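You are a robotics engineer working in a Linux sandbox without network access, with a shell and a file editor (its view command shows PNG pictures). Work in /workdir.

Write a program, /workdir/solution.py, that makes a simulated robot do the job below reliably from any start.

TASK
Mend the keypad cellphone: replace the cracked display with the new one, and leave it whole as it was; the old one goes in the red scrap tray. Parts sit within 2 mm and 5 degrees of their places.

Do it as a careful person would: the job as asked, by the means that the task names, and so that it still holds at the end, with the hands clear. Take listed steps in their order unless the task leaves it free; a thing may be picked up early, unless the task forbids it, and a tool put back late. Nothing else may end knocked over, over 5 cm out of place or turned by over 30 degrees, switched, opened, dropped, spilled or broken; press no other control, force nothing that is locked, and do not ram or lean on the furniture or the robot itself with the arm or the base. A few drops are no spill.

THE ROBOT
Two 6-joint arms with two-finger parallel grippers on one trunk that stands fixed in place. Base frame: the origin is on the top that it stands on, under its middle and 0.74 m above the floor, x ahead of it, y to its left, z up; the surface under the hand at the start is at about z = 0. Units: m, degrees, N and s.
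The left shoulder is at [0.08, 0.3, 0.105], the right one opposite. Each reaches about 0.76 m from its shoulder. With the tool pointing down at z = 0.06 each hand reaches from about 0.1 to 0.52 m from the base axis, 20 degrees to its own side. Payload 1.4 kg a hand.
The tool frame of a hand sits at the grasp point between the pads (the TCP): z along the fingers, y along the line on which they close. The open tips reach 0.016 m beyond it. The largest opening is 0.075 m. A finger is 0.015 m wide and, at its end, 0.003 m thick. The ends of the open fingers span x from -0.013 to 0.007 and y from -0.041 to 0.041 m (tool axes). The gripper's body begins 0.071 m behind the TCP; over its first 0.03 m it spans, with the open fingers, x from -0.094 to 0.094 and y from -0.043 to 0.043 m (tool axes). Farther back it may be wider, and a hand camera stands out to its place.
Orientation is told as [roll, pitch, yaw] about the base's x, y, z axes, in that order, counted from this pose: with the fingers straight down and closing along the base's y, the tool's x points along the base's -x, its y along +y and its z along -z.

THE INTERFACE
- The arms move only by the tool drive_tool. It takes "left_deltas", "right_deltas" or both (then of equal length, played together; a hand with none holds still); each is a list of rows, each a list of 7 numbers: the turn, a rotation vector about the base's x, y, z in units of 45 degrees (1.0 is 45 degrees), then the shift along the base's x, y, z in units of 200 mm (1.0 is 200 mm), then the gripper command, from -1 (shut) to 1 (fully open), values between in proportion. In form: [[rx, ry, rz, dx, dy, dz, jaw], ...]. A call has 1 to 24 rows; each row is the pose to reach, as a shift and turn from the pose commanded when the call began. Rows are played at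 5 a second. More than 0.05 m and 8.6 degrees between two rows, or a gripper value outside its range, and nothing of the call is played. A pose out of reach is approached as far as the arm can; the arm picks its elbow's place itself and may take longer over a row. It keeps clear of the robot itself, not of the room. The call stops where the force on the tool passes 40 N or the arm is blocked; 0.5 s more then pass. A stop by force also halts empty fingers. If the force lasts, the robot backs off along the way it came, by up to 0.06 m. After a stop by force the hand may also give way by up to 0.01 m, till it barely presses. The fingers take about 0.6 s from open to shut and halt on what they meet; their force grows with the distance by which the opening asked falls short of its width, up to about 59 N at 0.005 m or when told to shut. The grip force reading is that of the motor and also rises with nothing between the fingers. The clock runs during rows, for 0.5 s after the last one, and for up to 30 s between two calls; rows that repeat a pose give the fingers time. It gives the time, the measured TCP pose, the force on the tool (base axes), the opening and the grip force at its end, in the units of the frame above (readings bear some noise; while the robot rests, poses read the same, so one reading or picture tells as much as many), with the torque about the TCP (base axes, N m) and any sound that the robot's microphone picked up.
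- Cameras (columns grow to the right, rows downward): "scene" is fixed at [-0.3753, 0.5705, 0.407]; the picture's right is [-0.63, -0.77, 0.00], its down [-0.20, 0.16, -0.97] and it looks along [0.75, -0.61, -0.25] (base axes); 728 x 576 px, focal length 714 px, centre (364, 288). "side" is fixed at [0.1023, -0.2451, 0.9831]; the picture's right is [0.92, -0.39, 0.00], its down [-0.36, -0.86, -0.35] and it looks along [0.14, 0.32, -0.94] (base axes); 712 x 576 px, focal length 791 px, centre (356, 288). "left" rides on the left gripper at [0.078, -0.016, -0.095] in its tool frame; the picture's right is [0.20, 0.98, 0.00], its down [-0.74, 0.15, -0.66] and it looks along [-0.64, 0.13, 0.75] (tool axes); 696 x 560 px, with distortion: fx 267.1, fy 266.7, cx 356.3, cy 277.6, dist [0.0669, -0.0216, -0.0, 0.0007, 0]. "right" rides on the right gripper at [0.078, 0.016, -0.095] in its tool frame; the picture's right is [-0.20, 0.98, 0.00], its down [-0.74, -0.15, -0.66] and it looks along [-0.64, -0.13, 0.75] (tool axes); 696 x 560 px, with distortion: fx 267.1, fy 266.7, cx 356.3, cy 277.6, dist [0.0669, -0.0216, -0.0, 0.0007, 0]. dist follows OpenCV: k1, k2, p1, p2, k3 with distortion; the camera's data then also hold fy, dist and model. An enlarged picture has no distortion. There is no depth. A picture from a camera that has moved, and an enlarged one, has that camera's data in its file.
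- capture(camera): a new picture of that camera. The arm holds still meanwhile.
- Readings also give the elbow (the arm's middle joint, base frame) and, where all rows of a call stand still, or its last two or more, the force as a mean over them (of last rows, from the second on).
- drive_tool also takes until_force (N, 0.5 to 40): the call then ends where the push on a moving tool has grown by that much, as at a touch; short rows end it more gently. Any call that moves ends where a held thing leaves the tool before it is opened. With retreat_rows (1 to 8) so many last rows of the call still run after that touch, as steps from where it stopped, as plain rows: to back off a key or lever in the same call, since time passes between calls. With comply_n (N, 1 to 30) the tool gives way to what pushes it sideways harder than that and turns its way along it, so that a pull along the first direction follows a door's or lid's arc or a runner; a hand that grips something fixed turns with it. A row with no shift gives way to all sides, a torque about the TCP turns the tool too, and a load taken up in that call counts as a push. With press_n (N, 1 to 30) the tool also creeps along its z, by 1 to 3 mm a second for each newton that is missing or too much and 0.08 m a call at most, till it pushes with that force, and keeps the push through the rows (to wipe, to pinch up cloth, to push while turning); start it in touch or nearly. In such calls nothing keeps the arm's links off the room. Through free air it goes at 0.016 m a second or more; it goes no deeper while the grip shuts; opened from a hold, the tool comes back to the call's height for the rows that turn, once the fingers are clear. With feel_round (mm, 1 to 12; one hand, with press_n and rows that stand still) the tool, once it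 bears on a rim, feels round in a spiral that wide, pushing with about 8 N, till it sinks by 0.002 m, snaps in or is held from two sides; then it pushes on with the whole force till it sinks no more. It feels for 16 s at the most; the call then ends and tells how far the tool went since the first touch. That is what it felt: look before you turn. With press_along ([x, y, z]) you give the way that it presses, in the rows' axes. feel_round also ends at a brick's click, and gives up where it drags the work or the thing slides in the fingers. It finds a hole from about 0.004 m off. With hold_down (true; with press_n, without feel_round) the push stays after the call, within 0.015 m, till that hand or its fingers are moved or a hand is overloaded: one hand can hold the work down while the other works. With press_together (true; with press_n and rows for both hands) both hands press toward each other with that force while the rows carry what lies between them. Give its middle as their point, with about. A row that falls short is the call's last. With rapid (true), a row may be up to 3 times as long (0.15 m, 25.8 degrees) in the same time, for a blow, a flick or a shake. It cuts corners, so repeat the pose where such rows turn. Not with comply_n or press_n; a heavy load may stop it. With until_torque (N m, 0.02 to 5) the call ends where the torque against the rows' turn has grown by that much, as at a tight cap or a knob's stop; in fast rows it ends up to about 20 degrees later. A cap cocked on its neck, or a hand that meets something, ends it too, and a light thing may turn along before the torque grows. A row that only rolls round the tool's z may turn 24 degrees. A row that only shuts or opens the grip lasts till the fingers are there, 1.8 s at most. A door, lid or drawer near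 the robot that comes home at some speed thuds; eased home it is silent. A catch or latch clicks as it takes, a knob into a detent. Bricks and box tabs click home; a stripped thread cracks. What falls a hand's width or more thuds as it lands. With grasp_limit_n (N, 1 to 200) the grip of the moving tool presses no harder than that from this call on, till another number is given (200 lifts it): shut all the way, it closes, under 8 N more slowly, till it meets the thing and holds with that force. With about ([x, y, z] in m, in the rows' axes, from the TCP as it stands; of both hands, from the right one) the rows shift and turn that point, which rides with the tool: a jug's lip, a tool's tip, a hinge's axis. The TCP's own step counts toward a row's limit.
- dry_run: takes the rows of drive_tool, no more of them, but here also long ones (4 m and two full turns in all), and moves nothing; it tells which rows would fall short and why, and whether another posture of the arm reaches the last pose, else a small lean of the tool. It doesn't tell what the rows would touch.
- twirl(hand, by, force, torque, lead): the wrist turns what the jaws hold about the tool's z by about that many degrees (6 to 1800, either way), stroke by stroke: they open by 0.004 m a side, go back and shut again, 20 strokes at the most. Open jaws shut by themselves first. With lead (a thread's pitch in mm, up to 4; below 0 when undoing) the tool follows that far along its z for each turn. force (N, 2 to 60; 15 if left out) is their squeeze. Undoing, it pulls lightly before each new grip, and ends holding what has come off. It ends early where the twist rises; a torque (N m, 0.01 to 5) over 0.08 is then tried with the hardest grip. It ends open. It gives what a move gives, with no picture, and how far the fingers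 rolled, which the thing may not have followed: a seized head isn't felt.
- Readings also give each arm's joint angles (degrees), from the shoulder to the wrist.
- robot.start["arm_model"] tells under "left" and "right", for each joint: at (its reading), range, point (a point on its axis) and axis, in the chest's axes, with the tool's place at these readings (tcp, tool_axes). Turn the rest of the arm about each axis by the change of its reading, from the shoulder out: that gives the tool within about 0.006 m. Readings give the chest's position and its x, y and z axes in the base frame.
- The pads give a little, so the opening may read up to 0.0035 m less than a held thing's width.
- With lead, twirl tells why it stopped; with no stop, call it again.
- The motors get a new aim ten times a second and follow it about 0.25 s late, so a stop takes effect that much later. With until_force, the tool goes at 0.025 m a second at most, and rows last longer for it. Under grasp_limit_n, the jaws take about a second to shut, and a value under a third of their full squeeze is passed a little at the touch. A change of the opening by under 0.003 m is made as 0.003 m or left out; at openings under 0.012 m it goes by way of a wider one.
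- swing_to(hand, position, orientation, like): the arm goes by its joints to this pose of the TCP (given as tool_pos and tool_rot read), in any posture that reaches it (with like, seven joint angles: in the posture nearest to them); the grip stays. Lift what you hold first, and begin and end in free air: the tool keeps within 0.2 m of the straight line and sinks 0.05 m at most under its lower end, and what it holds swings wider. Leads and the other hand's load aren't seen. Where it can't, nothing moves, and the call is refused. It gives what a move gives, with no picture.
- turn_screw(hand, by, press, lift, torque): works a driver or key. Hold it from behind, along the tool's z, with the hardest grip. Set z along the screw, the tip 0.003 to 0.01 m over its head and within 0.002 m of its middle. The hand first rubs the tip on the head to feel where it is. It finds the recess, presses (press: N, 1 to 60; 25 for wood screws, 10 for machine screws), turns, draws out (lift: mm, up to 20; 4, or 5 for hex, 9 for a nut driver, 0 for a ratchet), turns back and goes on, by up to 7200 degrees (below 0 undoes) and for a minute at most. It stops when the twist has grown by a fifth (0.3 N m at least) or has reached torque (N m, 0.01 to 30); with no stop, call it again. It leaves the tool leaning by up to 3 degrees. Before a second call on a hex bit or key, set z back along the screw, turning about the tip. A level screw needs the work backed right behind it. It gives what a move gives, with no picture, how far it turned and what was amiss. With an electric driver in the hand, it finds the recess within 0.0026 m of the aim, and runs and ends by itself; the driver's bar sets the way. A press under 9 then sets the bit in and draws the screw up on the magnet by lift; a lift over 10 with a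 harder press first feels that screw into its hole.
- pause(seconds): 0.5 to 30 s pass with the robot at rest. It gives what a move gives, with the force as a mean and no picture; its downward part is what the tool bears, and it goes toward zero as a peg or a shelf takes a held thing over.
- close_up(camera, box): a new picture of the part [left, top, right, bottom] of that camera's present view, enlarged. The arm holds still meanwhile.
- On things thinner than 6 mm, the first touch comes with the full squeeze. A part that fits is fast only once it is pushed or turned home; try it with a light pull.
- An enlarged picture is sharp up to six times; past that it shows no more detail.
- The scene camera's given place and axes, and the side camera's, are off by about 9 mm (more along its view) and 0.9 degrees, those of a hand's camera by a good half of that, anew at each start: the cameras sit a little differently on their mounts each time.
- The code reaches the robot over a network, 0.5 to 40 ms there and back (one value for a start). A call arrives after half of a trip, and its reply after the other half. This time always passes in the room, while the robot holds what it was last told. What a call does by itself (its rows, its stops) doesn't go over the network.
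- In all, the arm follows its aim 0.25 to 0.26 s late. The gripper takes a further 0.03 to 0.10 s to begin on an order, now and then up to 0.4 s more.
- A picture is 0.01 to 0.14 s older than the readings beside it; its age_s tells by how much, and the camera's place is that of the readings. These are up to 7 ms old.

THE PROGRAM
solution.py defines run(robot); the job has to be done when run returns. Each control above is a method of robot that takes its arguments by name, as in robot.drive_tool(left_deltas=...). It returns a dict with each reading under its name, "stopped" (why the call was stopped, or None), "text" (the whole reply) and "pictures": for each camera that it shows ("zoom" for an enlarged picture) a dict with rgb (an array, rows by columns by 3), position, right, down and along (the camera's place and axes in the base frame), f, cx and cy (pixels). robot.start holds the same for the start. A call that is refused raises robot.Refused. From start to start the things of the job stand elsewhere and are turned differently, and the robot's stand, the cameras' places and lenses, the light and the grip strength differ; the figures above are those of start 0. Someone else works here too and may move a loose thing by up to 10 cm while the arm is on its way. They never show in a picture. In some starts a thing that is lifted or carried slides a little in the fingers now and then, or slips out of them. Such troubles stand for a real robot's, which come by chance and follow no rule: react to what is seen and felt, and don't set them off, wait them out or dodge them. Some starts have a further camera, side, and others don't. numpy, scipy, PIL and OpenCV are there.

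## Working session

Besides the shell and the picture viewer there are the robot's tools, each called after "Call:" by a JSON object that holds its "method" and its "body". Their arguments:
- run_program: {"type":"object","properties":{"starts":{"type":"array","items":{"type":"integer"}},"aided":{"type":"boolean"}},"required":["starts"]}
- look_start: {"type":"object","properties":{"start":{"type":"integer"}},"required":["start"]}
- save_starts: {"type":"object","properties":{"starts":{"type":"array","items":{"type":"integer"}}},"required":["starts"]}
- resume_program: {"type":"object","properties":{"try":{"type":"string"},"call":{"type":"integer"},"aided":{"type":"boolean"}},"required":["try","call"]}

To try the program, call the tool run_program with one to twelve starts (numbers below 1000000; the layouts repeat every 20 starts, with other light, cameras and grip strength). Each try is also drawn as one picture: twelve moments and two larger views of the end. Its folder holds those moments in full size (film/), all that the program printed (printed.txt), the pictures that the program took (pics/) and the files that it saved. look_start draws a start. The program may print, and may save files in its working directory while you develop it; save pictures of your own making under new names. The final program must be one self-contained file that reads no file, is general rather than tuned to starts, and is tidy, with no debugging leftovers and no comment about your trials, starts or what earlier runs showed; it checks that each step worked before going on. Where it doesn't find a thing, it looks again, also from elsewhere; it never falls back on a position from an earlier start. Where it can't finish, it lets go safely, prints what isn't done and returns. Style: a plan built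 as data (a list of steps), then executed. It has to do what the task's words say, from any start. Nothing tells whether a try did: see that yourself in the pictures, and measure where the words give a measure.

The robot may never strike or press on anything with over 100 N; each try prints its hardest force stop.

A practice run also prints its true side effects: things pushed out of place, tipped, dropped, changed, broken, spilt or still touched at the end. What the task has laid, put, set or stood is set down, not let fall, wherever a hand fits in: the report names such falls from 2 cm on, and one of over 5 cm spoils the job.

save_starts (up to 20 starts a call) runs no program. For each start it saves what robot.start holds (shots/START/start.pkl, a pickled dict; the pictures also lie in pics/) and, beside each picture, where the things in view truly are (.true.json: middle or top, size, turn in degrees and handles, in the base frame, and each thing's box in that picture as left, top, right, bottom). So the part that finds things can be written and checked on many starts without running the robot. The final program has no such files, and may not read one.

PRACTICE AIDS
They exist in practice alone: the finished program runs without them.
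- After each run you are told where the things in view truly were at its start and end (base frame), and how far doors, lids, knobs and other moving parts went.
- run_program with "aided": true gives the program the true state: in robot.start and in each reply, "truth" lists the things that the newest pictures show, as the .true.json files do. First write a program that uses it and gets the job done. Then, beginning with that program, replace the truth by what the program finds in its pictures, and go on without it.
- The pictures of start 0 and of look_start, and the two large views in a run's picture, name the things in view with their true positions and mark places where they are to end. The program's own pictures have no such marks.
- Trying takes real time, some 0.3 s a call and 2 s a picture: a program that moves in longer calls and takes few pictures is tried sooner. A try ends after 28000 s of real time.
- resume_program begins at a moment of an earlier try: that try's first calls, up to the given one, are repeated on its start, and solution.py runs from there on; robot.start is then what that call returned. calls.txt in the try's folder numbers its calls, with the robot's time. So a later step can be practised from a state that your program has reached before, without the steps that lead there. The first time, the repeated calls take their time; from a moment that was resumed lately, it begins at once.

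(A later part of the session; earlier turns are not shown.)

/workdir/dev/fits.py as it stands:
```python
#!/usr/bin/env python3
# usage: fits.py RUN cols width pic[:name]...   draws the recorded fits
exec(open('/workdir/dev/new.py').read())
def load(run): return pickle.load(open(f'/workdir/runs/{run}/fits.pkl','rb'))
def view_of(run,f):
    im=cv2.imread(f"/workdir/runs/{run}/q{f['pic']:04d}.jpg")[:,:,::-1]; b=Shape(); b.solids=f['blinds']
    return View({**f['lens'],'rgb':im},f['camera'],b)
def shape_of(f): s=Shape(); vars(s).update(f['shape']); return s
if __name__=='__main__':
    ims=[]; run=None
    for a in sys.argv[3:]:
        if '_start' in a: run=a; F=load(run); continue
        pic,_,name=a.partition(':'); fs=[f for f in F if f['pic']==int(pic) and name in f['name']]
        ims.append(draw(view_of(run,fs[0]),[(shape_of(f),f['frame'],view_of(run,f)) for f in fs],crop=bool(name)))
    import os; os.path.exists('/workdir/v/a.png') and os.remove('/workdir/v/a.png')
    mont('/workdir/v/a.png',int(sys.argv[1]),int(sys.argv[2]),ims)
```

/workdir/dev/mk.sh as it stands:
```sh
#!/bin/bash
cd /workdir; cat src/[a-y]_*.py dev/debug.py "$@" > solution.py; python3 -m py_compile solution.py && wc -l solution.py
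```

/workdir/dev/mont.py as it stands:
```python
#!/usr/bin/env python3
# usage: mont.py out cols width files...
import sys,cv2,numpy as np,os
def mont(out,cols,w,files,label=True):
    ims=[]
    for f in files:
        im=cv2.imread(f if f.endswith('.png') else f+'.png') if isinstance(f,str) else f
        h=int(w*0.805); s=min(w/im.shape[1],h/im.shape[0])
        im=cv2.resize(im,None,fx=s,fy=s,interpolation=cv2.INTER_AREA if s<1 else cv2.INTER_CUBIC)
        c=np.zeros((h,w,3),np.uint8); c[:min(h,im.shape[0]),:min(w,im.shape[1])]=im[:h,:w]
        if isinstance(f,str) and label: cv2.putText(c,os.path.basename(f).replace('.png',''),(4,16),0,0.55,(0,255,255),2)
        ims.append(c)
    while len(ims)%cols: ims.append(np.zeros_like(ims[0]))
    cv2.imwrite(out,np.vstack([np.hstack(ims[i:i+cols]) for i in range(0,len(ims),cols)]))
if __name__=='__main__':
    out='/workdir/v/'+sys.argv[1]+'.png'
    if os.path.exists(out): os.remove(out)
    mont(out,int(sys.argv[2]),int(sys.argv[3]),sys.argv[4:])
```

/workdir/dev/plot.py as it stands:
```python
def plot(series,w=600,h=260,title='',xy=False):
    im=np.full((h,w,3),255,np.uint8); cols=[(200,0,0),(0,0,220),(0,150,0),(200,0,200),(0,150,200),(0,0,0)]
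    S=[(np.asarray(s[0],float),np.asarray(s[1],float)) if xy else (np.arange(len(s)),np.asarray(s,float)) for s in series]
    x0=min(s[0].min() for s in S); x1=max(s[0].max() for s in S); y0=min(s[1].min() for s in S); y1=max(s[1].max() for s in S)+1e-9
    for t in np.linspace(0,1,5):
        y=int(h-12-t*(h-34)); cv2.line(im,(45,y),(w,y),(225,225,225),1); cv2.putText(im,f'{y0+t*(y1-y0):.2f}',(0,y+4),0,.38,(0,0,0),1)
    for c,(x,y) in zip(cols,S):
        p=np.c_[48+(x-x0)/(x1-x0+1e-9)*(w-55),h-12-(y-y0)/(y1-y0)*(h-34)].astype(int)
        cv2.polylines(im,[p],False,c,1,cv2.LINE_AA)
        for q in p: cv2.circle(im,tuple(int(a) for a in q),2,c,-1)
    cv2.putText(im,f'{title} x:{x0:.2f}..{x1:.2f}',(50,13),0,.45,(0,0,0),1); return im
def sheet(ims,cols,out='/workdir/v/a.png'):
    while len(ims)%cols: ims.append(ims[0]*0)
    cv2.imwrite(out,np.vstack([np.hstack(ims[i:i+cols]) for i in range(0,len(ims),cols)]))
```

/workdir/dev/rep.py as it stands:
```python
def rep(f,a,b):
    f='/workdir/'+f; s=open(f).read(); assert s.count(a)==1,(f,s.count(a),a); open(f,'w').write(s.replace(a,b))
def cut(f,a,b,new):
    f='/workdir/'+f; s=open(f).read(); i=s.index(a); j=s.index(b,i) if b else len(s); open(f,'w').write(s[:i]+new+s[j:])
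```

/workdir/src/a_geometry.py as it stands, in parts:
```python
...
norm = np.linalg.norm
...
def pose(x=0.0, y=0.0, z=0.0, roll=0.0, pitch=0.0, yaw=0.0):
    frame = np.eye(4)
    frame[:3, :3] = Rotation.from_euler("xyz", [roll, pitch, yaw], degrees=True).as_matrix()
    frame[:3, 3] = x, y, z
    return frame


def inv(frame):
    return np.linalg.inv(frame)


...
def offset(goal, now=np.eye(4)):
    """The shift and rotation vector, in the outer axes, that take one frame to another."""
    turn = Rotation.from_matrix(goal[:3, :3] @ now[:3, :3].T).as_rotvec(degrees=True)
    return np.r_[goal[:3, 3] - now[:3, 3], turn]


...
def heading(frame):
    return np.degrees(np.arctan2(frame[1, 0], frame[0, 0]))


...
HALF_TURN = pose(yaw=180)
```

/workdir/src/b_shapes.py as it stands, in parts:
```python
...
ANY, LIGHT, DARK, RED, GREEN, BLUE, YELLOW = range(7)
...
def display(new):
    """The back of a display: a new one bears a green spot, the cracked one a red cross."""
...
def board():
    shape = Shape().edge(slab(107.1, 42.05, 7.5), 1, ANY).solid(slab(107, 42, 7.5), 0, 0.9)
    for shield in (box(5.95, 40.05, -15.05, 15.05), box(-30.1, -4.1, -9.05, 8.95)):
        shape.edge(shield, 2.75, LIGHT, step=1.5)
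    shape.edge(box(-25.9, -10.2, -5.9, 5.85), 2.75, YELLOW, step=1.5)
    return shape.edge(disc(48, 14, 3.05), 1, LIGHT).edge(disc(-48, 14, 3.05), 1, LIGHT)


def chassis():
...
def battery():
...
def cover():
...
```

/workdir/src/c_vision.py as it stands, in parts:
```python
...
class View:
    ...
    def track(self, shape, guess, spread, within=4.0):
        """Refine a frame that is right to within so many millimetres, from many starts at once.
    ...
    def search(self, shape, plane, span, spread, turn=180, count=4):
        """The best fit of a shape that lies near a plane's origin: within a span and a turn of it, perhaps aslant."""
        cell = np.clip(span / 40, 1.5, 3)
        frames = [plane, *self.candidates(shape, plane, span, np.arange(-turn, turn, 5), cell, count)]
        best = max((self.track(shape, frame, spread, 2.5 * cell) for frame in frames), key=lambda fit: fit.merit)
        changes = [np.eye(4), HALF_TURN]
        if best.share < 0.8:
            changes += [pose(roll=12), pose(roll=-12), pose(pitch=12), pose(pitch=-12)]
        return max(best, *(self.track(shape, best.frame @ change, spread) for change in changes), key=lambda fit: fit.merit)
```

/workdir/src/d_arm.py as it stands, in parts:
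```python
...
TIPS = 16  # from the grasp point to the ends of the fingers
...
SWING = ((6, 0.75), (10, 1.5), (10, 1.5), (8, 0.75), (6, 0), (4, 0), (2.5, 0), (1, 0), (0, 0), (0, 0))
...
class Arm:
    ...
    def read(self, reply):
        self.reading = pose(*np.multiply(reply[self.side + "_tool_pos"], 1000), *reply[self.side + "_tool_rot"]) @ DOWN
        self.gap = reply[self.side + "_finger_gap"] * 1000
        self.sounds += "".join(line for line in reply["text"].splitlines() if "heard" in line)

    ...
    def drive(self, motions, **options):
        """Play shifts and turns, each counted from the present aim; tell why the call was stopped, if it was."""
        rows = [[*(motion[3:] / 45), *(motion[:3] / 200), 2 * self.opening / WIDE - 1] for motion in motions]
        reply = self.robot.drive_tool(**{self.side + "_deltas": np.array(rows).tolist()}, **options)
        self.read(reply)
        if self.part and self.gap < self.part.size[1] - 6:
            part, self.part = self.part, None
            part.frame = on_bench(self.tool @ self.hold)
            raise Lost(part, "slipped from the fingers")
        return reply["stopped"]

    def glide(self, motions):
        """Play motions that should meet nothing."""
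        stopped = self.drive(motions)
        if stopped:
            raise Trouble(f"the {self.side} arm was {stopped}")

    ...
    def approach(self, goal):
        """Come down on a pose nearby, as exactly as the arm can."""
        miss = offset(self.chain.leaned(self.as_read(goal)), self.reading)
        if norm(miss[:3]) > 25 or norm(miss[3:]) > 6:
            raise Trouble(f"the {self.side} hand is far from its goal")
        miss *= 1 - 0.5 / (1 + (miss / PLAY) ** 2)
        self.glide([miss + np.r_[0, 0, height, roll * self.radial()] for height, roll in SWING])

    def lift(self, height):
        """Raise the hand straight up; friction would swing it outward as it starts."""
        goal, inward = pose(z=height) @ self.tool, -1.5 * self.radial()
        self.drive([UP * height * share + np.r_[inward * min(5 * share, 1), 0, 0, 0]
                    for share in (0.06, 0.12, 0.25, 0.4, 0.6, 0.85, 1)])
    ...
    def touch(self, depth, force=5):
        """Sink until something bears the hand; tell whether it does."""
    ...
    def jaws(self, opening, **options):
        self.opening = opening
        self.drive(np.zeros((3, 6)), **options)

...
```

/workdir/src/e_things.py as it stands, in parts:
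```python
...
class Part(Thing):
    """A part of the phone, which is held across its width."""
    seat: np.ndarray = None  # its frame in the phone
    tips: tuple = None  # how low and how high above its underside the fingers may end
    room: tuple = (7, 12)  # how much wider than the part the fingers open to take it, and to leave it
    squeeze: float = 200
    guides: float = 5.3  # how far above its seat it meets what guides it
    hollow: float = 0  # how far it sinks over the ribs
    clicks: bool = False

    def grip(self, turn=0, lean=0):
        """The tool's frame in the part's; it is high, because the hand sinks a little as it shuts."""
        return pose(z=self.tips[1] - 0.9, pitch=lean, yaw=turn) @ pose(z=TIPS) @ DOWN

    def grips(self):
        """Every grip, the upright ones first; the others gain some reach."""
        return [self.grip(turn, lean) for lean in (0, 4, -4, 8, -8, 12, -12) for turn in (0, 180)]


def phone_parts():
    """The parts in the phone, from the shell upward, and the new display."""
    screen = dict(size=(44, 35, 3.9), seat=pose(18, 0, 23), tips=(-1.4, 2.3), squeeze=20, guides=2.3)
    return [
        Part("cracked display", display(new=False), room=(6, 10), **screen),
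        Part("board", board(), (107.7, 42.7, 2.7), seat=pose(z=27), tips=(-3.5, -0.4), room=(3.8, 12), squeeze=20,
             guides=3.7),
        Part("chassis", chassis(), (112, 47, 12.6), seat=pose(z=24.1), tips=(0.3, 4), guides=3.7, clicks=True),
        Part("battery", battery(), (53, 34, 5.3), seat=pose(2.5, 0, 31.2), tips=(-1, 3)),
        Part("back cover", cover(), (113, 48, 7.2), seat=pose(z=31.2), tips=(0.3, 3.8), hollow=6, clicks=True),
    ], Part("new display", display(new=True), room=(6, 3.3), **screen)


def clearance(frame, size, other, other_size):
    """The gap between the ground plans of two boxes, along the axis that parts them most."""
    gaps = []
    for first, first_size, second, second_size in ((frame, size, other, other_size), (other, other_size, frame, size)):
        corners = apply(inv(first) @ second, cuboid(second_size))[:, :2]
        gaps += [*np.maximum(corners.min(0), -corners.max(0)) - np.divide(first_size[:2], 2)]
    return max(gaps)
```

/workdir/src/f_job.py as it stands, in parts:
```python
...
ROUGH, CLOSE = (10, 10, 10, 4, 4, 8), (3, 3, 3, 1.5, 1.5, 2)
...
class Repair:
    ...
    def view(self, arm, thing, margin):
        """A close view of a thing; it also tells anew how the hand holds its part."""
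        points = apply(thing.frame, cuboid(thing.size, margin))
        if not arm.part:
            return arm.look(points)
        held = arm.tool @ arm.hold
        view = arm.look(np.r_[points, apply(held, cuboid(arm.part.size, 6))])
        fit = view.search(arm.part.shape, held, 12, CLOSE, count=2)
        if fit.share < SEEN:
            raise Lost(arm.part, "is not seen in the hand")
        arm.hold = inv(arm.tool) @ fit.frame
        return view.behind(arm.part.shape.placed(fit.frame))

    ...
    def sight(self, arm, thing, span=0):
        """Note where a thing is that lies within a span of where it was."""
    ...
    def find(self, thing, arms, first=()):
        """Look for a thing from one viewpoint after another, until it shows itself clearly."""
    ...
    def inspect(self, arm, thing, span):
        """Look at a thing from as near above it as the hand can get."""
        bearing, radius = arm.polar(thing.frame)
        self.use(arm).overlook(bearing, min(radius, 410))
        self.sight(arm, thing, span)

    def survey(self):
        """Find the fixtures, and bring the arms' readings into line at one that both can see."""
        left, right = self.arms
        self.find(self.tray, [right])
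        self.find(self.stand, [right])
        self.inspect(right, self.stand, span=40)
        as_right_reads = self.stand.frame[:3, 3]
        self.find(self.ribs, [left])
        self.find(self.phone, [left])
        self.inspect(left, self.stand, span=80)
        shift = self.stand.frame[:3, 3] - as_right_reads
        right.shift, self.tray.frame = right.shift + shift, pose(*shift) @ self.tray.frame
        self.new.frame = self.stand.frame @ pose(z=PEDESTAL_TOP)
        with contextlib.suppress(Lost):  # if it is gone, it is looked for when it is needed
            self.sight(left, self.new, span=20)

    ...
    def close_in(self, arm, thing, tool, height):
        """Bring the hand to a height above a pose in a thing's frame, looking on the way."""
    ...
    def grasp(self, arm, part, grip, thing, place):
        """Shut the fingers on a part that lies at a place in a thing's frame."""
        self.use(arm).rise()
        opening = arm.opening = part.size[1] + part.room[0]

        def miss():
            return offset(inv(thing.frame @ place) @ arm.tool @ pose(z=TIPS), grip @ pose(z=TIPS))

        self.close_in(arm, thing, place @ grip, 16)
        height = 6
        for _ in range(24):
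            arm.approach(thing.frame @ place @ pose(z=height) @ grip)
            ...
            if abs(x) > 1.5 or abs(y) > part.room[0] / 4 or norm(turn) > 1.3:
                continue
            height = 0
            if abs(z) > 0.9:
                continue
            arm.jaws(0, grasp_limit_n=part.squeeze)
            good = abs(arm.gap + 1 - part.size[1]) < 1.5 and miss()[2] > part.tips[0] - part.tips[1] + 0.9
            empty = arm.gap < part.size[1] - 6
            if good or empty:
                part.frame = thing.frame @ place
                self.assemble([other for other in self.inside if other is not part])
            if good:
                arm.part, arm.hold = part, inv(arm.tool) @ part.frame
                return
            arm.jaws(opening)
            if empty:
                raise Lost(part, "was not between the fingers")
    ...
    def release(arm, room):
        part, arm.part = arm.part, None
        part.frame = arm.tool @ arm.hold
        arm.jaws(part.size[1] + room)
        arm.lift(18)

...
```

```bash
cd /workdir; grep -v '^ *[0-9]*    [lr] ' runs/020_start35/log.txt | grep -v truth | cut -c1-170 | sed -n 128,260p
```

```text
 211 == put_in new display t=333.1
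 211 -- lay left left t=333.1
 211 -- free_spot left left t=333.1
 220   search q220 new display 0.91/138 moved [-0.78 -0.33 -0.04 0.31 -2.08 0.39] at [260.26 448.46 3.22 0.55 -1.92 91.31] 0.2s
 220 -- pick_up new display left t=354.0
 220 -- grasp left new display new display t=354.0
 223   search q223 new display 0.76/167 moved [1.56 -0.52 -0.03 -0.14 0.05 -0.15] at [260.74 450.03 3.24 0.41 -1.88 91.16] 0.3s
 226   search q226 new display 0.90/167 moved [-1.00 -0.25 0.15 0.01 0.48 0.22] at [261.02 449.03 3.36 0.42 -1.40 91.38] 0.2s
 228   track q228 new display 0.93/167 moved [0.19 0.32 0.21 -0.16 -0.28 0.02] at [260.69 449.20 3.58 0.25 -1.68 91.40] 0.0s
 230   track q230 new display 0.91/138 moved [-0.21 -0.09 -0.27 -0.38 -0.10 -0.19] at [260.79 449.01 3.31 -0.12 -1.77 91.21] 0.0s
 233   search q233 new display 0.96/132 moved [-0.21 -0.29 0.04 0.50 0.41 -0.02] at [261.37 448.43 17.15 0.38 -1.46 91.08] 0.1s
 233 HOLD new display [1.22 -0.02 0.37 -0.36 4.13 0.22] tilt [3.92 -0.91 0.00] shift [0.00 0.00 0.44]
 233 -- guide_in new display t=369.8
 236   search q236 new display 0.81/124 moved [6.12 1.54 -10.20 0.18 -9.57 0.71] at [299.67 140.02 39.79 0.14 -9.81 90.53] 0.2s
 236   search q236 phone 0.65/302 moved [-5.59 -2.36 2.44 1.98 1.03 179.99] at [305.04 108.31 2.44 1.98 1.03 -89.40] 0.6s
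 240   search q240 new display 0.75/122 moved [-3.52 -1.13 8.81 -0.96 8.16 -1.09] at [301.09 89.00 32.42 -1.05 -0.91 -90.13] 0.2s
 240   search q240 phone 0.82/455 moved [-5.38 -3.35 -3.01 -1.97 -0.48 0.04] at [299.41 112.46 -3.01 -1.97 -0.48 -89.36] 0.4s
 242   search q242 new display 0.80/120 moved [-0.78 -0.01 1.83 0.58 0.30 0.35] at [302.88 97.47 30.09 1.37 0.53 -89.27] 0.2s
 242   track q242 phone 0.80/485 moved [-1.14 0.52 -0.57 -0.17 0.10 0.36] at [301.82 114.09 -0.57 -0.17 0.10 -89.03] 0.0s
 242 MISS new display [-1.41 0.69 7.69 1.55 0.43 -0.25] hold [1.19 -0.37 0.65 -0.33 5.22 0.22]
 244   search q244 new display 0.76/121 moved [-0.27 -0.06 0.51 -0.01 0.46 -0.01] at [302.40 95.61 29.37 0.06 0.28 -89.19] 0.2s
 244   track q244 phone 0.82/473 moved [0.33 -0.39 -0.07 0.03 -0.01 0.03] at [301.59 113.67 -0.07 0.03 -0.01 -89.00] 0.0s
 244 MISS new display [0.08 0.52 6.44 0.03 0.29 -0.18] hold [1.32 -0.31 0.15 -0.32 4.76 0.23]
 247   search q247 new display 0.76/121 moved [0.18 0.02 -0.28 -0.29 -1.09 -0.07] at [302.52 95.86 22.86 -0.27 -0.69 -89.25] 0.2s
 247   track q247 phone 0.85/463 moved [-0.36 0.06 0.31 0.03 0.10 0.02] at [301.62 114.05 0.31 0.03 0.10 -88.98] 0.0s
 247 MISS new display [0.15 0.59 -0.42 -0.30 -0.80 -0.27] hold [1.47 -0.42 0.40 -0.03 5.85 0.32]
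 249 -- seated new display t=402.2
 250   track q250 new display 0.64/167 moved [-0.94 0.14 2.18 -0.11 0.41 -0.14] at [302.04 96.92 25.18 -0.11 0.41 -89.13] 0.0s
 250   track q250 phone 0.82/493 moved [-0.19 -0.04 0.81 -0.08 -0.09 0.05] at [301.55 114.16 0.81 -0.08 -0.08 -88.93] 0.0s
 250 SEATED new display True [-0.72 0.13 1.35 -0.03 0.50 -0.20]
 250 == put_in board t=402.2
 250 -- pick_up board left t=402.2
 250 -- grasp left board board t=402.2
 254   search q254 board 0.81/348 moved [1.29 -1.31 1.21 -0.70 -0.70 0.17] at [304.66 334.54 14.24 -1.09 -1.21 91.66] 0.3s
 257   search q257 board 0.86/348 moved [-1.36 0.70 -0.08 -0.02 0.20 -0.45] at [304.00 333.16 14.12 -1.10 -1.02 91.20] 0.3s
 259   track q259 board 0.95/348 moved [1.04 0.27 -0.21 0.15 -0.03 0.31] at [303.71 334.20 13.92 -0.95 -1.04 91.51] 0.0s
 261   track q261 board 0.97/348 moved [-0.05 0.29 0.18 -0.15 0.01 -0.17] at [303.42 334.13 14.10 -1.10 -1.04 91.34] 0.0s
 264   search q264 board 0.93/309 moved [-0.05 0.42 0.54 1.93 -0.11 -0.03] at [302.34 334.27 28.63 0.63 -1.15 91.51] 0.2s
 264 HOLD board [-0.60 0.40 -1.42 -1.77 -0.22 0.08] tilt [3.55 -1.24 0.00] shift [0.00 0.00 0.81]
 264 -- guide_in board t=425.4
 268   search q268 board 0.71/309 moved [-0.06 -0.08 -0.50 0.79 0.25 -0.14] at [302.47 113.77 54.21 0.95 0.75 -88.86] 0.3s
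 268   search q268 phone 0.79/296 moved [2.27 -0.60 -0.52 -0.88 0.03 -0.56] at [300.99 111.87 0.29 -0.96 -0.05 -89.49] 0.7s
 271   search q271 board 0.72/309 moved [-0.07 -0.01 0.30 0.11 -0.05 -0.01] at [300.09 113.70 41.75 0.80 0.50 -89.90] 0.3s
 271   search q271 phone 0.81/258 moved [-0.43 0.63 -0.19 1.24 -0.19 0.31] at [302.75 112.38 -0.19 1.24 -0.19 -89.19] 0.4s
 273   search q273 board 0.67/309 moved [-0.20 -0.10 0.68 -1.25 0.07 0.08] at [301.24 112.63 33.48 -1.56 -0.09 -89.04] 0.3s
 273   track q273 phone 0.83/256 moved [-0.06 0.49 -0.12 -0.22 -0.14 0.07] at [302.03 112.62 -0.12 -0.22 -0.14 -89.09] 0.0s
 273 MISS board [0.06 -0.92 6.60 -1.34 0.05 0.05] hold [-0.34 0.52 -1.89 -1.42 -0.49 0.13]
 275   search q275 board 0.74/309 moved [0.08 0.04 -0.26 0.56 0.06 0.02] at [302.32 111.97 31.72 0.52 0.02 -89.22] 0.4s
 275   track q275 phone 0.82/285 moved [0.13 0.06 -0.01 -0.07 0.01 -0.08] at [302.27 112.60 -0.01 -0.07 0.01 -89.18] 0.0s
 275 MISS board [0.63 -0.00 4.72 0.59 0.01 -0.04] hold [-0.43 0.61 -1.63 -1.99 -0.55 0.12]
 277   search q277 board 0.72/309 moved [0.08 0.05 -0.25 0.37 -0.11 -0.06] at [302.25 112.96 32.68 0.36 -0.21 -89.09] 0.3s
 277   track q277 phone 0.82/287 moved [-0.09 -0.00 -0.09 -0.07 -0.02 0.06] at [302.32 112.69 -0.09 -0.07 -0.02 -89.11] 0.0s
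 277 MISS board [-0.26 -0.11 5.77 0.43 -0.18 0.02] hold [-0.48 0.65 -1.39 -2.35 -0.44 0.19]
 280   search q280 board 0.80/309 moved [-0.18 -0.02 0.54 0.26 0.35 0.06] at [302.48 112.99 28.81 0.89 0.38 -89.12] 0.3s
 280   track q280 phone 0.82/287 moved [-0.01 -0.06 0.27 0.15 0.07 0.03] at [302.31 112.72 0.27 0.15 0.07 -89.08] 0.0s
 280 MISS board [-0.31 0.24 1.53 0.74 0.31 -0.04] hold [-0.38 0.72 -1.93 -2.62 -0.79 0.12]
 282 -- seated board t=458.9
 283   track q283 board 0.77/348 moved [-0.27 0.50 0.76 0.92 0.12 -0.00] at [302.70 112.95 27.76 0.92 0.12 -89.09] 0.0s
 283   track q283 phone 0.76/355 moved [-0.05 0.35 0.56 -0.11 -0.05 0.05] at [302.56 112.73 0.56 -0.11 -0.05 -89.03] 0.0s
 283 SEATED board True [-0.20 0.09 0.20 1.03 0.18 -0.06]
 283 == put_in chassis t=458.9
 283 -- pick_up chassis left t=458.9
 283 -- grasp left chassis chassis t=458.9
 286   search q286 chassis 0.67/353 moved [-0.90 0.01 -1.09 -0.18 -0.85 -0.10] at [198.25 181.84 -0.87 -0.22 -0.58 -88.86] 0.7s
 289   search q289 chassis 0.81/345 moved [0.36 0.66 -0.15 0.16 0.79 0.34] at [198.92 181.50 -1.02 -0.06 0.21 -88.52] 0.4s
 291   track q291 chassis 0.88/342 moved [0.19 -0.21 -0.05 -0.06 0.13 -0.03] at [198.71 181.30 -1.07 -0.12 0.34 -88.55] 0.0s
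 293   track q293 chassis 0.88/342 moved [0.14 -0.22 0.06 -0.01 -0.01 -0.09] at [198.49 181.15 -1.02 -0.13 0.33 -88.64] 0.0s
 296   search q296 chassis 0.88/298 moved [0.21 0.80 0.01 -0.15 0.05 -0.03] at [198.34 181.43 12.89 -0.19 0.29 -88.88] 0.3s
 296 HOLD chassis [0.74 -0.02 -0.28 0.15 -0.16 0.12] tilt [3.76 -0.99 0.00] shift [0.00 0.00 0.71]
 296 -- guide_in chassis t=475.7
 299   search q299 chassis 0.77/297 moved [-0.16 0.02 0.17 -0.27 0.38 -0.22] at [303.28 113.88 48.96 -0.37 0.33 -88.82] 0.5s
 299   search q299 phone 0.81/217 moved [-0.77 -0.12 -0.19 -0.36 0.25 -0.17] at [302.43 113.49 0.37 -0.47 0.20 -89.21] 0.8s
 302   search q302 chassis 0.87/297 moved [0.09 -0.02 -0.06 -0.05 -0.29 0.08] at [301.95 113.80 39.14 -0.47 0.06 -89.35] 0.2s
 302   search q302 phone 0.83/146 moved [1.66 -0.91 -0.60 -0.20 0.16 179.89] at [302.10 111.60 -0.60 -0.20 0.16 90.67] 0.7s
 302 !! Trouble('the chassis has shifted in the fingers')
 302 == recover  t=484.2
 303 == put_in chassis t=486.8
 303 -- lay left left t=486.8
 303 -- free_spot left left t=486.8
 312   search q312 chassis 0.85/352 moved [0.60 -0.74 -0.93 -0.52 -0.62 0.45] at [179.86 180.03 3.11 -0.36 -0.44 1.24] 0.4s
 312 -- pick_up chassis left t=503.9
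 312 -- grasp left chassis chassis t=503.9
 315   search q315 chassis 0.81/338 moved [0.53 -0.51 1.33 -0.82 0.36 0.55] at [180.40 179.54 4.44 -1.18 -0.08 1.78] 0.6s
 318   search q318 chassis 0.86/331 moved [-0.32 0.01 -0.04 0.67 -0.36 -0.03] at [180.08 179.54 4.40 -0.51 -0.44 1.76] 0.5s
 320   track q320 chassis 0.85/330 moved [-0.45 -0.17 0.21 0.27 0.01 -0.05] at [179.63 179.35 4.61 -0.24 -0.43 1.71] 0.0s
 322   track q322 chassis 0.87/322 moved [0.11 0.12 -0.16 0.17 -0.06 -0.00] at [179.74 179.47 4.45 -0.07 -0.49 1.71] 0.0s
 325   search q325 chassis 0.90/290 moved [-1.08 -0.43 0.03 -0.14 0.02 -0.29] at [180.07 179.62 18.26 -0.39 -0.76 1.75] 0.4s
 325 HOLD chassis [3.89 0.04 -0.56 -0.23 12.11 0.18] tilt [3.90 -1.23 0.00] shift [0.00 0.00 0.95]
 325 -- guide_in chassis t=520.4
 328   search q328 chassis 0.71/290 moved [-0.10 0.01 -0.06 -0.56 0.40 -0.22] at [300.24 112.92 48.92 -0.89 0.07 89.81] 0.4s
 328   search q328 phone 0.71/213 moved [-3.74 -3.25 5.94 1.94 0.23 179.75] at [305.19 108.06 5.94 1.94 0.23 -89.57] 0.8s
 333   search q333 chassis 0.69/290 moved [-0.43 -0.23 0.96 -0.20 0.54 0.22] at [303.25 109.22 40.57 -0.94 0.99 -89.54] 0.3s
 333   search q333 phone 0.73/192 moved [-7.76 -3.46 -3.62 3.48 0.94 -179.05] at [299.59 115.53 -3.62 3.48 0.94 91.41] 0.6s
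 333 !! Trouble('the left hand is far from its goal')
 333 == recover  t=540.3
 334 == put_in chassis t=542.9
 334 -- guide_in chassis t=542.9
 338   search q338 chassis 0.73/289 moved [0.47 0.25 -0.98 0.04 -0.52 -0.21] at [302.93 119.53 47.55 0.24 -0.80 90.16] 0.4s
 338   search q338 phone 0.73/220 moved [-6.71 -4.90 3.84 3.66 0.76 179.47] at [308.38 110.04 3.84 3.66 0.76 -89.21] 0.8s
 343   search q343 chassis 0.70/290 moved [-0.26 -0.17 0.63 0.21 0.31 0.34] at [303.12 110.80 38.81 -0.02 0.35 -89.11] 0.3s
 343   search q343 phone 0.76/173 moved [-6.15 -4.62 -3.71 3.57 0.66 -179.44] at [299.71 115.24 -3.71 3.57 0.66 91.40] 0.6s
 343 !! Trouble('the left hand is far from its goal')
 343 == recover  t=566.5
 344 == put_in chassis t=569.0
 344 -- guide_in chassis t=569.0
 347   search q347 chassis 0.71/289 moved [0.30 0.16 -0.67 -0.07 -0.37 -0.30] at [302.49 118.77 47.79 0.21 -0.84 90.15] 0.3s
 347   search q347 phone 0.69/231 moved [-6.23 -4.57 3.72 3.51 0.84 179.48] at [308.18 109.90 3.72 3.50 0.85 -89.21] 0.7s
 352   search q352 chassis 0.70/299 moved [0.03 -0.04 0.19 0.52 -0.05 0.46] at [302.59 109.70 37.53 0.26 0.03 -88.91] 0.5s
 352   search q352 phone 0.76/190 moved [-5.96 -5.43 -3.71 3.63 0.49 -179.71] at [298.86 114.81 -3.71 3.63 0.49 91.13] 0.5s
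 352 !! Trouble('the left hand is far from its goal')
 352 == recover  t=591.1
 353 == put_in chassis t=593.8
 353 -- guide_in chassis t=593.8
 356   search q356 chassis 0.73/289 moved [0.08 0.08 -0.36 -0.68 -0.10 -0.55] at [302.19 118.54 48.67 -0.51 -0.55 89.43] 0.3s
 356   search q356 phone 0.67/244 moved [-5.36 -5.65 3.63 1.82 1.17 179.80] at [308.39 110.14 3.63 1.81 1.18 -89.16] 0.8s
 360   search q360 chassis 0.74/290 moved [-0.59 -0.33 1.46 0.02 0.98 0.26] at [304.28 111.31 38.09 -1.31 1.57 -89.45] 0.3s
 360   search q360 phone 0.76/186 moved [-6.04 -5.46 -3.86 1.86 1.11 -179.49] at [300.83 114.75 -3.86 1.86 1.11 91.34] 0.5s
 360 !! Trouble('the left hand is far from its goal')
 360 == recover  t=614.3
 361 == put_in chassis t=616.8
 361 -- guide_in chassis t=616.8
 364   search q364 chassis 0.73/289 moved [0.61 0.26 -1.39 -0.04 -0.93 -0.14] at [302.05 118.77 48.24 0.22 -1.24 90.25] 0.3s
 364   search q364 phone 0.67/248 moved [-7.41 -5.16 1.80 1.94 -0.20 179.18] at [308.06 108.66 1.80 1.94 -0.20 -89.50] 0.8s
 368   search q368 chassis 0.76/290 moved [-0.32 -0.15 0.84 0.66 0.35 0.50] at [304.58 109.71 36.82 0.19 -0.11 -89.28] 0.4s
 368   search q368 phone 0.73/186 moved [-6.53 -5.23 -2.67 1.90 -1.22 -179.64] at [300.57 115.35 -2.67 1.89 -1.22 90.92] 0.6s
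 368 !! Trouble('the left hand is far from its goal')
 368 == recover  t=637.3
 369 == put_in chassis t=639.9
 369 -- guide_in chassis t=639.9
 372   search q372 chassis 0.74/289 moved [0.44 0.09 -3.72 -0.75 -1.75 -0.42] at [302.39 118.43 45.13 -0.34 -2.36 89.72] 0.5s
 372   search q372 phone 0.72/232 moved [-5.67 -5.20 5.18 3.63 -0.16 179.80] at [307.79 108.57 5.18 3.63 -0.15 -89.34] 0.8s
 377   search q377 chassis 0.73/297 moved [-0.20 -0.10 0.60 0.32 0.36 0.25] at [302.78 110.25 35.94 -0.57 -1.03 -89.45] 0.4s
 377   search q377 phone 0.69/206 moved [-7.54 -4.34 -4.73 3.74 -0.44 -179.56] at [299.46 116.18 -4.73 3.73 -0.44 91.18] 0.6s
```

```bash
cd /workdir; export OMP_NUM_THREADS=1 OPENBLAS_NUM_THREADS=1; cat dev/new.py; cat > dev/flip.py <<'E'
import sys; a=sys.argv[1:]; sys.argv=sys.argv[:1]
src=open('/workdir/dev/fits.py').read().split("if __name__")[0]; exec(src)
import glob
for d in sorted(sum((glob.glob(f'/workdir/runs/{x}_start*') for x in a),[])):
    run=d.split('/')[-1]; F=load(run); out=[]
    fs=[f for f in F if f['name']=='phone' and f['kind']=='search']
    sv=[f for f in fs if f['step'].startswith('survey')][-1:]+[f for f in fs if 'back cover' in f['step']][:2]
    for f in sv:
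        v=view_of(run,f); s=shape_of(f)
        best=max((v.track(s,f['frame']@HALF_TURN@pose(x=dx),ROUGH,6) for dx in(0,-4,4)),key=lambda f:f.merit)
        out.append(f"{f['share']:.2f}/{best.share:.2f}")
    print(run,heading(sv[0]['frame']).round(),*out)
E
python3 dev/flip.py 018 019 020
```

```text
import sys,pickle,glob,json,time; sys.path.insert(0,'/workdir/dev')
for f in sorted(glob.glob('/workdir/src/[a-y]_*.py')): exec(open(f).read())
from mont import mont
exec(open('/workdir/dev/plot.py').read())
np.set_printoptions(precision=2,suppress=True,linewidth=220)
def six(T): return np.r_[T[:3,3],Rotation.from_matrix(T[:3,:3]).as_euler('xyz',degrees=True)]
def gam(im,g=0.6): return (255*(im/255.)**g).astype(np.uint8)
def rgbof(v): return np.clip(np.exp(v.log)-12,0,255).astype(np.uint8)
def draw(v,items,up=2,g=0.7,crop=True):
    im=cv2.resize(gam(rgbof(v),g)[:,:,::-1],None,fx=up,fy=up,interpolation=cv2.INTER_CUBIC); allp=[]
    for it in items:
        m,T=it[:2]; u=it[2] if len(it)>2 else v; i=u.visible(m,T)
        if len(i)==0: continue
        uv=u.project(apply(T,m.points[i])); tg,n,w=edges1(u,m,T,i,2); allp+=list(uv)
        for p,ww,t in zip(uv,w,tg): cv2.circle(im,tuple(np.round(((p+.5)*up-.5)*16).astype(int)),20,(0,255,0) if ww>0 and norm(t-p)<.9 else (255,0,255),-1,cv2.LINE_AA,4)
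    if crop and allp:
        a=np.maximum((np.min(allp,0)-12)*up,0).astype(int); b=((np.max(allp,0)+12)*up).astype(int); im=im[a[1]:b[1],a[0]:b[0]]
    return im
def rectify(v,T,z,xr,yr,ppm=6,grid=10):
    X,Y=np.meshgrid(np.arange(xr[0],xr[1],1/ppm),np.arange(yr[1],yr[0],-1/ppm)); im=gam(v.sample(rgbof(v),v.project(apply(T,np.stack([X,Y,X*0+z],-1)))),.6)[:,:,::-1].copy(); o=im.copy()
    for x in range(int(np.ceil(xr[0]/grid))*grid,int(xr[1])+1,grid):
        u=int(round((x-xr[0])*ppm)); cv2.line(o,(u,0),(u,im.shape[0]),(0,255,255),1); cv2.putText(im,str(x),(u+2,12),0,0.4,(0,255,255),1)
    for y in range(int(np.ceil(yr[0]/grid))*grid,int(yr[1])+1,grid):
        u=int(round((yr[1]-y)*ppm)); cv2.line(o,(0,u),(im.shape[1],u),(0,255,255),1); cv2.putText(im,str(y),(2,u-2),0,0.4,(0,255,255),1)
    return cv2.addWeighted(im,0.75,o,0.25,0)

def edges1(v,m,T,i,reach):
    n,p,w=v.edges(m,T,i,reach); k=np.arange(len(i)),(w*np.exp(-.5*(p/(.8*reach))**2)).argmax(1)
    return v.project(apply(T,m.points[i]))+p[k][:,None]*n,n,w[k]
018_start1 -92.0 0.81/0.74 0.85/0.71 0.90/0.70
018_start10 -89.0 0.84/0.63 0.87/0.66 0.87/0.64
018_start11 -91.0 0.75/0.62 0.89/0.70 0.88/0.63
018_start12 -88.0 0.92/0.69 0.86/0.65 0.83/0.63
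018_start16 -97.0 0.87/0.61 0.90/0.67 0.86/0.65
018_start17 -88.0 0.77/0.66 0.88/0.65 0.88/0.64
018_start2 -46.0 0.06/0.11 0.40/0.45 0.61/0.49
018_start4 -89.0 0.93/0.69 0.79/0.58 0.82/0.62
018_start6 -91.0 0.76/0.66 0.89/0.71 0.95/0.74
018_start9 -93.0 0.82/0.67 0.92/0.71 0.93/0.70
019_start11 -91.0 0.76/0.60 0.87/0.69 0.86/0.71
019_start17 -88.0 0.79/0.69 0.85/0.68 0.87/0.70
019_start2 -94.0 0.71/0.54 0.71/0.66 0.82/0.65
019_start3 -93.0 0.82/0.76 0.83/0.71 0.89/0.75
019_start5 -88.0 0.63/0.60 0.73/0.67 0.84/0.66
019_start7 -87.0 0.77/0.68 0.86/0.64 0.88/0.70
020_start20 -90.0 0.83/0.68 0.82/0.66 0.85/0.67
020_start21 -92.0 0.81/0.76 0.85/0.72 0.84/0.69
020_start22 -94.0 0.77/0.63 0.82/0.71 0.84/0.73
020_start23 -93.0 0.75/0.68 0.76/0.69 0.88/0.73
020_start24 -89.0 0.71/0.67 0.76/0.67 0.84/0.66
020_start25 -89.0 0.71/0.53 0.75/0.68 0.79/0.64
020_start28 -90.0 0.72/0.68 0.77/0.65 0.83/0.64
020_start33 -89.0 0.72/0.64 0.88/0.64 0.83/0.65
020_start34 -93.0 0.85/0.67 0.88/0.71 0.87/0.69
020_start35 -89.0 0.69/0.58 0.61/0.61 0.66/0.58
020_start38 -94.0 0.72/0.58 0.82/0.66 0.79/0.66
020_start39 -94.0 0.79/0.64 0.85/0.65 0.85/0.69
```

```bash
cd /workdir; export OMP_NUM_THREADS=1 OPENBLAS_NUM_THREADS=1; cat > dev/flip.py <<'E'
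import sys; a=sys.argv[1:]; sys.argv=sys.argv[:1]
src=open('/workdir/dev/fits.py').read().split("if __name__")[0]; exec(src)
import glob
C=cover(); M=cover(); M.mark=BLUE; seat=pose(z=31.2)
for d in sorted(sum((glob.glob(f'/workdir/runs/{x}_start*') for x in a),[])):
    run=d.split('/')[-1]; F=load(run); out=[]
    fs=[f for f in F if f['name']=='phone' and f['kind']=='search']
    sv=[f for f in fs if f['step'].startswith('survey')][-1:]+[f for f in fs if 'back cover' in f['step']][:2]
    for f in sv:
        v=view_of(run,f)
        out.append(' '.join('/'.join(f"{v.track(s,f['frame']@seat@c,CLOSE).share:.2f}" for c in (np.eye(4),HALF_TURN)) for s in (C,M))+' |')
    print(run,*out)
E
python3 dev/flip.py 018 019 020
```

```text
018_start1 0.96/0.72 0.96/0.12 | 0.86/0.67 0.86/0.12 | 0.89/0.66 0.89/0.12 |
018_start10 0.89/0.70 0.89/0.12 | 0.89/0.69 0.89/0.12 | 0.88/0.57 0.88/0.12 |
018_start11 0.87/0.56 0.87/0.12 | 0.81/0.67 0.81/0.12 | 0.87/0.67 0.87/0.12 |
018_start12 0.99/0.69 0.99/0.12 | 0.96/0.69 0.96/0.12 | 0.86/0.57 0.86/0.12 |
018_start16 0.97/0.69 0.97/0.12 | 1.00/0.71 1.00/0.12 | 0.86/0.62 0.86/0.12 |
018_start17 0.96/0.69 0.96/0.12 | 0.93/0.67 0.93/0.12 | 0.85/0.55 0.85/0.12 |
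018_start2 0.14/0.08 0.14/0.08 | 0.55/0.43 0.55/0.12 | 0.66/0.56 0.66/0.12 |
018_start4 0.96/0.69 0.96/0.12 | 0.87/0.67 0.87/0.12 | 0.85/0.58 0.85/0.12 |
018_start6 1.00/0.50 1.00/0.14 | 0.99/0.70 0.99/0.12 | 0.98/0.69 0.98/0.12 |
018_start9 0.99/0.60 0.99/0.12 | 0.81/0.59 0.81/0.12 | 0.99/0.69 0.99/0.12 |
019_start11 0.86/0.52 0.86/0.12 | 0.94/0.67 0.94/0.12 | 0.86/0.67 0.86/0.12 |
019_start17 0.81/0.57 0.81/0.12 | 0.94/0.67 0.94/0.12 | 0.87/0.56 0.87/0.12 |
019_start2 0.83/0.55 0.83/0.12 | 0.67/0.49 0.67/0.12 | 0.93/0.70 0.93/0.12 |
019_start3 1.00/0.59 1.00/0.25 | 0.83/0.61 0.83/0.12 | 0.98/0.67 0.98/0.12 |
019_start5 0.83/0.49 0.83/0.12 | 0.75/0.65 0.75/0.12 | 0.83/0.62 0.83/0.12 |
019_start7 0.88/0.59 0.88/0.12 | 0.99/0.63 0.99/0.12 | 0.95/0.67 0.95/0.12 |
020_start20 0.91/0.65 0.91/0.12 | 0.94/0.67 0.94/0.12 | 0.85/0.56 0.85/0.12 |
020_start21 0.99/0.72 0.99/0.12 | 0.75/0.61 0.75/0.12 | 0.93/0.67 0.93/0.12 |
020_start22 0.84/0.56 0.84/0.12 | 0.78/0.59 0.78/0.12 | 0.98/0.70 0.98/0.12 |
020_start23 1.00/0.55 1.00/0.20 | 0.75/0.69 0.75/0.12 | 0.90/0.67 0.90/0.12 |
020_start24 0.99/0.68 0.99/0.12 | 0.86/0.66 0.86/0.12 | 0.84/0.60 0.84/0.12 |
020_start25 0.91/0.48 0.91/0.12 | 0.88/0.67 0.88/0.12 | 0.88/0.65 0.88/0.12 |
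020_start28 0.57/0.56 0.57/0.12 | 0.82/0.67 0.82/0.12 | 0.89/0.67 0.89/0.12 |
020_start33 0.98/0.67 0.98/0.12 | 0.97/0.63 0.97/0.12 | 0.89/0.59 0.89/0.12 |
020_start34 0.94/0.68 0.94/0.12 | 0.98/0.68 0.98/0.12 | 0.96/0.66 0.96/0.12 |
020_start35 0.72/0.59 0.72/0.12 | 0.70/0.60 0.70/0.12 | 0.77/0.57 0.77/0.12 |
020_start38 0.95/0.51 0.95/0.12 | 0.80/0.64 0.80/0.12 | 0.86/0.67 0.86/0.12 |
020_start39 0.86/0.57 0.86/0.12 | 0.91/0.67 0.91/0.12 | 0.94/0.70 0.94/0.12 |
```

```bash
cd /workdir; export OMP_NUM_THREADS=1 OPENBLAS_NUM_THREADS=1; cat > dev/marks.py <<'E'
import sys; a=sys.argv[1:]; sys.argv=sys.argv[:1]
src=open('/workdir/dev/fits.py').read().split("if __name__")[0]; exec(src)
import glob,collections
MK={'board':YELLOW,'battery':YELLOW,'chassis':DARK,'back cover':BLUE}; R=collections.defaultdict(list)
for d in sorted(sum((glob.glob(f'/workdir/runs/{x}_start*') for x in a),[])):
    run=d.split('/')[-1]; F=load(run)
    for f in F:
        if f['name'] in MK and f['kind']=='search' and f['share']>0.6 and f['step']!='recover ':
            v=view_of(run,f); s=shape_of(f); a0=v.track(s,f['frame'],CLOSE).share; b0=v.track(s,f['frame']@HALF_TURN,ROUGH).share; s.mark=MK[f['name']]
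            a1=v.track(s,f['frame'],CLOSE).share; b1=v.track(s,f['frame']@HALF_TURN,ROUGH).share
            R[f['name']].append((a0,b0,a1,b1))
            if a1<a0-0.01 or b1>a1-0.15: print(run,f['pic'],f['name'],f['held'],np.round([a0,b0,a1,b1],2))
for k,v in R.items():
    v=np.array(v); print(k,len(v),'margin without',np.percentile(v[:,0]-v[:,1],[0,5,50]),'with',np.percentile(v[:,2]-v[:,3],[0,5,50]))
E
time python3 dev/marks.py 019 020
```

```text
019_start11 73 battery ['battery', None] [0.83 0.48 0.53 0.11]
019_start11 367 battery ['battery', None] [0.89 0.68 0.84 0.11]
019_start17 303 battery [None, None] [0.89 0.72 0.84 0.11]
019_start17 325 battery ['battery', None] [0.86 0.7  0.63 0.11]
019_start2 79 battery ['battery', None] [0.74 0.59 0.32 0.11]
019_start2 82 battery ['battery', None] [0.81 0.62 0.63 0.11]
019_start2 295 battery [None, None] [0.86 0.61 0.53 0.42]
019_start2 308 battery ['battery', None] [0.68 0.56 0.32 0.11]
019_start2 311 battery ['battery', None] [0.71 0.54 0.63 0.11]
019_start2 313 battery ['battery', None] [0.86 0.66 0.74 0.11]
019_start2 315 battery ['battery', None] [0.86 0.68 0.74 0.11]
019_start5 76 battery ['battery', None] [0.82 0.74 0.32 0.21]
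019_start5 130 board ['board', None] [0.9  0.39 0.86 0.05]
019_start5 336 battery ['battery', None] [0.79 0.58 0.42 0.11]
019_start5 339 battery ['battery', None] [0.86 0.7  0.74 0.11]
019_start5 343 battery ['battery', None] [0.85 0.72 0.53 0.11]
019_start5 345 battery ['battery', None] [0.87 0.69 0.84 0.11]
019_start7 74 battery ['battery', None] [0.82 0.72 0.42 0.32]
020_start20 327 battery ['battery', None] [0.77 0.36 0.63 0.11]
020_start20 338 battery ['battery', None] [0.87 0.72 0.74 0.21]
020_start21 73 battery ['battery', None] [0.83 0.67 0.53 0.21]
020_start21 267 battery [None, None] [0.89 0.53 0.84 0.11]
020_start21 283 battery ['battery', None] [0.85 0.66 0.63 0.11]
020_start22 322 battery [None, None] [0.9  0.6  0.53 0.21]
020_start22 341 battery ['battery', None] [0.86 0.7  0.63 0.11]
020_start22 349 battery ['battery', None] [0.87 0.7  0.63 0.11]
020_start22 351 battery ['battery', None] [0.88 0.71 0.74 0.11]
020_start22 353 battery ['battery', None] [0.88 0.71 0.84 0.21]
020_start22 355 battery ['battery', None] [0.88 0.7  0.74 0.11]
020_start23 77 battery ['battery', None] [0.82 0.66 0.21 0.11]
020_start24 288 battery [None, None] [0.88 0.52 0.32 0.11]
020_start24 301 battery ['battery', None] [0.84 0.7  0.53 0.11]
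020_start24 308 battery ['battery', None] [0.88 0.69 0.74 0.11]
020_start24 312 battery ['battery', None] [0.88 0.71 0.84 0.11]
020_start25 70 battery ['battery', None] [0.82 0.69 0.32 0.32]
020_start25 345 battery ['battery', None] [0.7  0.73 0.11 0.42]
020_start25 348 battery ['battery', None] [0.86 0.74 0.84 0.11]
020_start33 336 battery [None, None] [0.89 0.51 0.84 0.11]
020_start34 79 battery ['battery', None] [0.89 0.7  0.84 0.11]
020_start34 307 battery [None, None] [0.9  0.54 0.53 0.11]
020_start35 80 battery ['battery', None] [0.8  0.5  0.32 0.11]
020_start35 83 battery ['battery', None] [0.81 0.36 0.74 0.11]
020_start38 85 battery ['battery', None] [0.82 0.45 0.21 0.11]
020_start38 88 battery ['battery', None] [0.87 0.46 0.74 0.11]
020_start38 380 battery ['battery', None] [0.8  0.43 0.63 0.11]
020_start38 383 battery ['battery', None] [0.87 0.42 0.74 0.11]
020_start38 390 battery ['battery', None] [0.86 0.7  0.53 0.11]
020_start39 73 battery ['battery', None] [0.82 0.71 0.32 0.11]
020_start39 76 battery ['battery', None] [0.86 0.7  0.63 0.32]
back cover 219 margin without [0.15 0.21 0.28] with [0.57 0.69 0.79]
battery 208 margin without [-0.04  0.15  0.24] with [-0.32  0.21  0.79]
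chassis 218 margin without [0.15 0.26 0.38] with [0.61 0.68 0.86]
board 265 margin without [0.31 0.47 0.56] with [0.61 0.83 0.92]
real	1m19.043s
user	1m18.534s
sys	0m0.304s
```

```bash
cd /workdir; rm -rf dev/src_v4; cp -r src dev/src_v4; cat > /tmp/e.py <<'E'
exec(open('dev/rep.py').read())
rep('src/c_vision.py','''        changes = [np.eye(4), HALF_TURN]
''','''        changes = [np.eye(4), HALF_TURN] if turn == 180 else [np.eye(4)]
''')
rep('src/f_job.py','view.search(arm.part.shape, held, 12, CLOSE, count=2)','view.search(arm.part.shape, held, 12, CLOSE, turn=30, count=2)')
rep('src/f_job.py','''        self.find(self.phone, [left])
''','''        self.find(self.phone, [left])
        cover = self.inside[-1]  # it tells the phone's ends apart better than the vice does
        cover.frame = self.phone.frame @ cover.seat
        self.inspect(left, cover, span=30)
        self.phone.frame = cover.frame @ inv(cover.seat)
''')
# handles
rep('src/e_things.py','''    seat: np.ndarray = None  # its frame in the phone
''','''    seat: np.ndarray = None  # its frame in the phone
    width: float = 0  # between the faces that it is held by
    along: float = 0  # how far from its middle those are
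    shallow: bool = False  # they are so low that the fingers must touch down beside them
''')
rep('src/e_things.py','"""A part of the phone, which is held across its width."""','"""A part of the phone; the board is too thin at its edges, and is held by a metal can on it."""')
rep('src/e_things.py','how much wider than the part the fingers open','how much wider than that the fingers open')
rep('src/e_things.py','return pose(z=self.tips[1] - 0.9, pitch=lean, yaw=turn)','return pose(self.along, 0, self.tips[1] - 0.9, pitch=lean, yaw=turn)')
cut('src/e_things.py','    screen = dict(','def clearance','''    screen = dict(size=(44, 35, 3.9), seat=pose(18, 0, 23), width=35, tips=(-1.4, 2.3), squeeze=20, guides=2.3)
    return [
        Part("cracked display", display(new=False), room=(6, 10), **screen),
        Part("board", board(), (107.7, 42.7, 2.7), seat=pose(z=27), width=18, along=-17, shallow=True, tips=(-1, 2.1),
             squeeze=20, guides=3.7),
        Part("chassis", chassis(), (112, 47, 12.6), seat=pose(z=24.1), width=47, tips=(0.3, 4), guides=3.7, clicks=True),
        Part("battery", battery(), (53, 34, 5.3), seat=pose(2.5, 0, 31.2), width=34, tips=(-1, 3)),
        Part("back cover", cover(), (113, 48, 7.2), seat=pose(z=31.2), width=48, tips=(0.3, 3.8), hollow=6, clicks=True),
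    ], Part("new display", display(new=True), room=(6, 3.3), **screen)


''')
rep('src/d_arm.py','self.gap < self.part.size[1] - 6','self.gap < self.part.width - 6')
rep('src/d_arm.py','''        self.sounds += ""''','''        self.load = reply[self.side + "_contact_force"][2]
        self.sounds += ""''')
rep('src/d_arm.py','"""Come down on a pose nearby, as exactly as the arm can."""','"""Come down on a pose nearby, as exactly as the arm can; tell whether something bears the hand first."""')
rep('src/d_arm.py','''for height, roll in SWING])
''','''for height, roll in SWING])
        borne = self.load > 7
        if borne:
            self.glide([UP * self.load / STIFFNESS] * 2)
        return borne
''')
rep('src/d_arm.py','''UP = np''','''STIFFNESS = 5  # newtons to the millimetre by which the aim lies below what the hand touches
UP = np''')
cut('src/f_job.py','        opening = arm.opening = part.size[1]','            if good or empty','''        opening = arm.opening = part.width + part.room[0]

        def miss():
            return offset(inv(thing.frame @ place) @ arm.tool @ pose(z=TIPS), grip @ pose(z=TIPS))

        self.close_in(arm, thing, place @ grip, 16)
        height = 6
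        for _ in range(24):
            borne = arm.approach(thing.frame @ place @ pose(z=height) @ grip)
            self.sight(arm, thing)
            x, y, z, *turn = miss()
            if abs(x) > 1.5 or abs(y) > part.room[0] / 4 or norm(turn) > 1.3:
                height = 6 if borne else height
                continue
            if part.shallow:
                low = arm.touch(z + 6)
            else:
                height, low = 0, borne or abs(z) < 0.9
            if not low:
                continue
            arm.jaws(0, grasp_limit_n=part.squeeze)
            good = abs(arm.gap + 1 - part.width) < 1.5 and miss()[2] > part.tips[0] - part.tips[1] + 0.9
            empty = arm.gap < part.width - 6
''')
rep('src/f_job.py','arm.jaws(part.size[1] + room)','arm.jaws(part.width + room)')
E
python3 /tmp/e.py; grep -n "size\[1\]" src/*.py; dev/mk.sh
```

```text
src/b_shapes.py:28:    return np.array([(x, y, z) for x, y in slab(size[0] + 2 * margin, size[1] + 2 * margin) for z in (0, size[2])])
src/f_job.py:131:        room = (part.size[0], part.size[1] + 30, 0)
1301 solution.py
```

```bash
cd /workdir; cat > /tmp/e.py <<'E'
exec(open('dev/rep.py').read())
rep('src/f_job.py','height, low = 0, borne or abs(z) < 0.9','height, low = 0, -0.9 < z < (part.size[2] - part.tips[1] if borne else 0.9)')
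E
python3 /tmp/e.py; dev/mk.sh
```

```text
1301 solution.py
```

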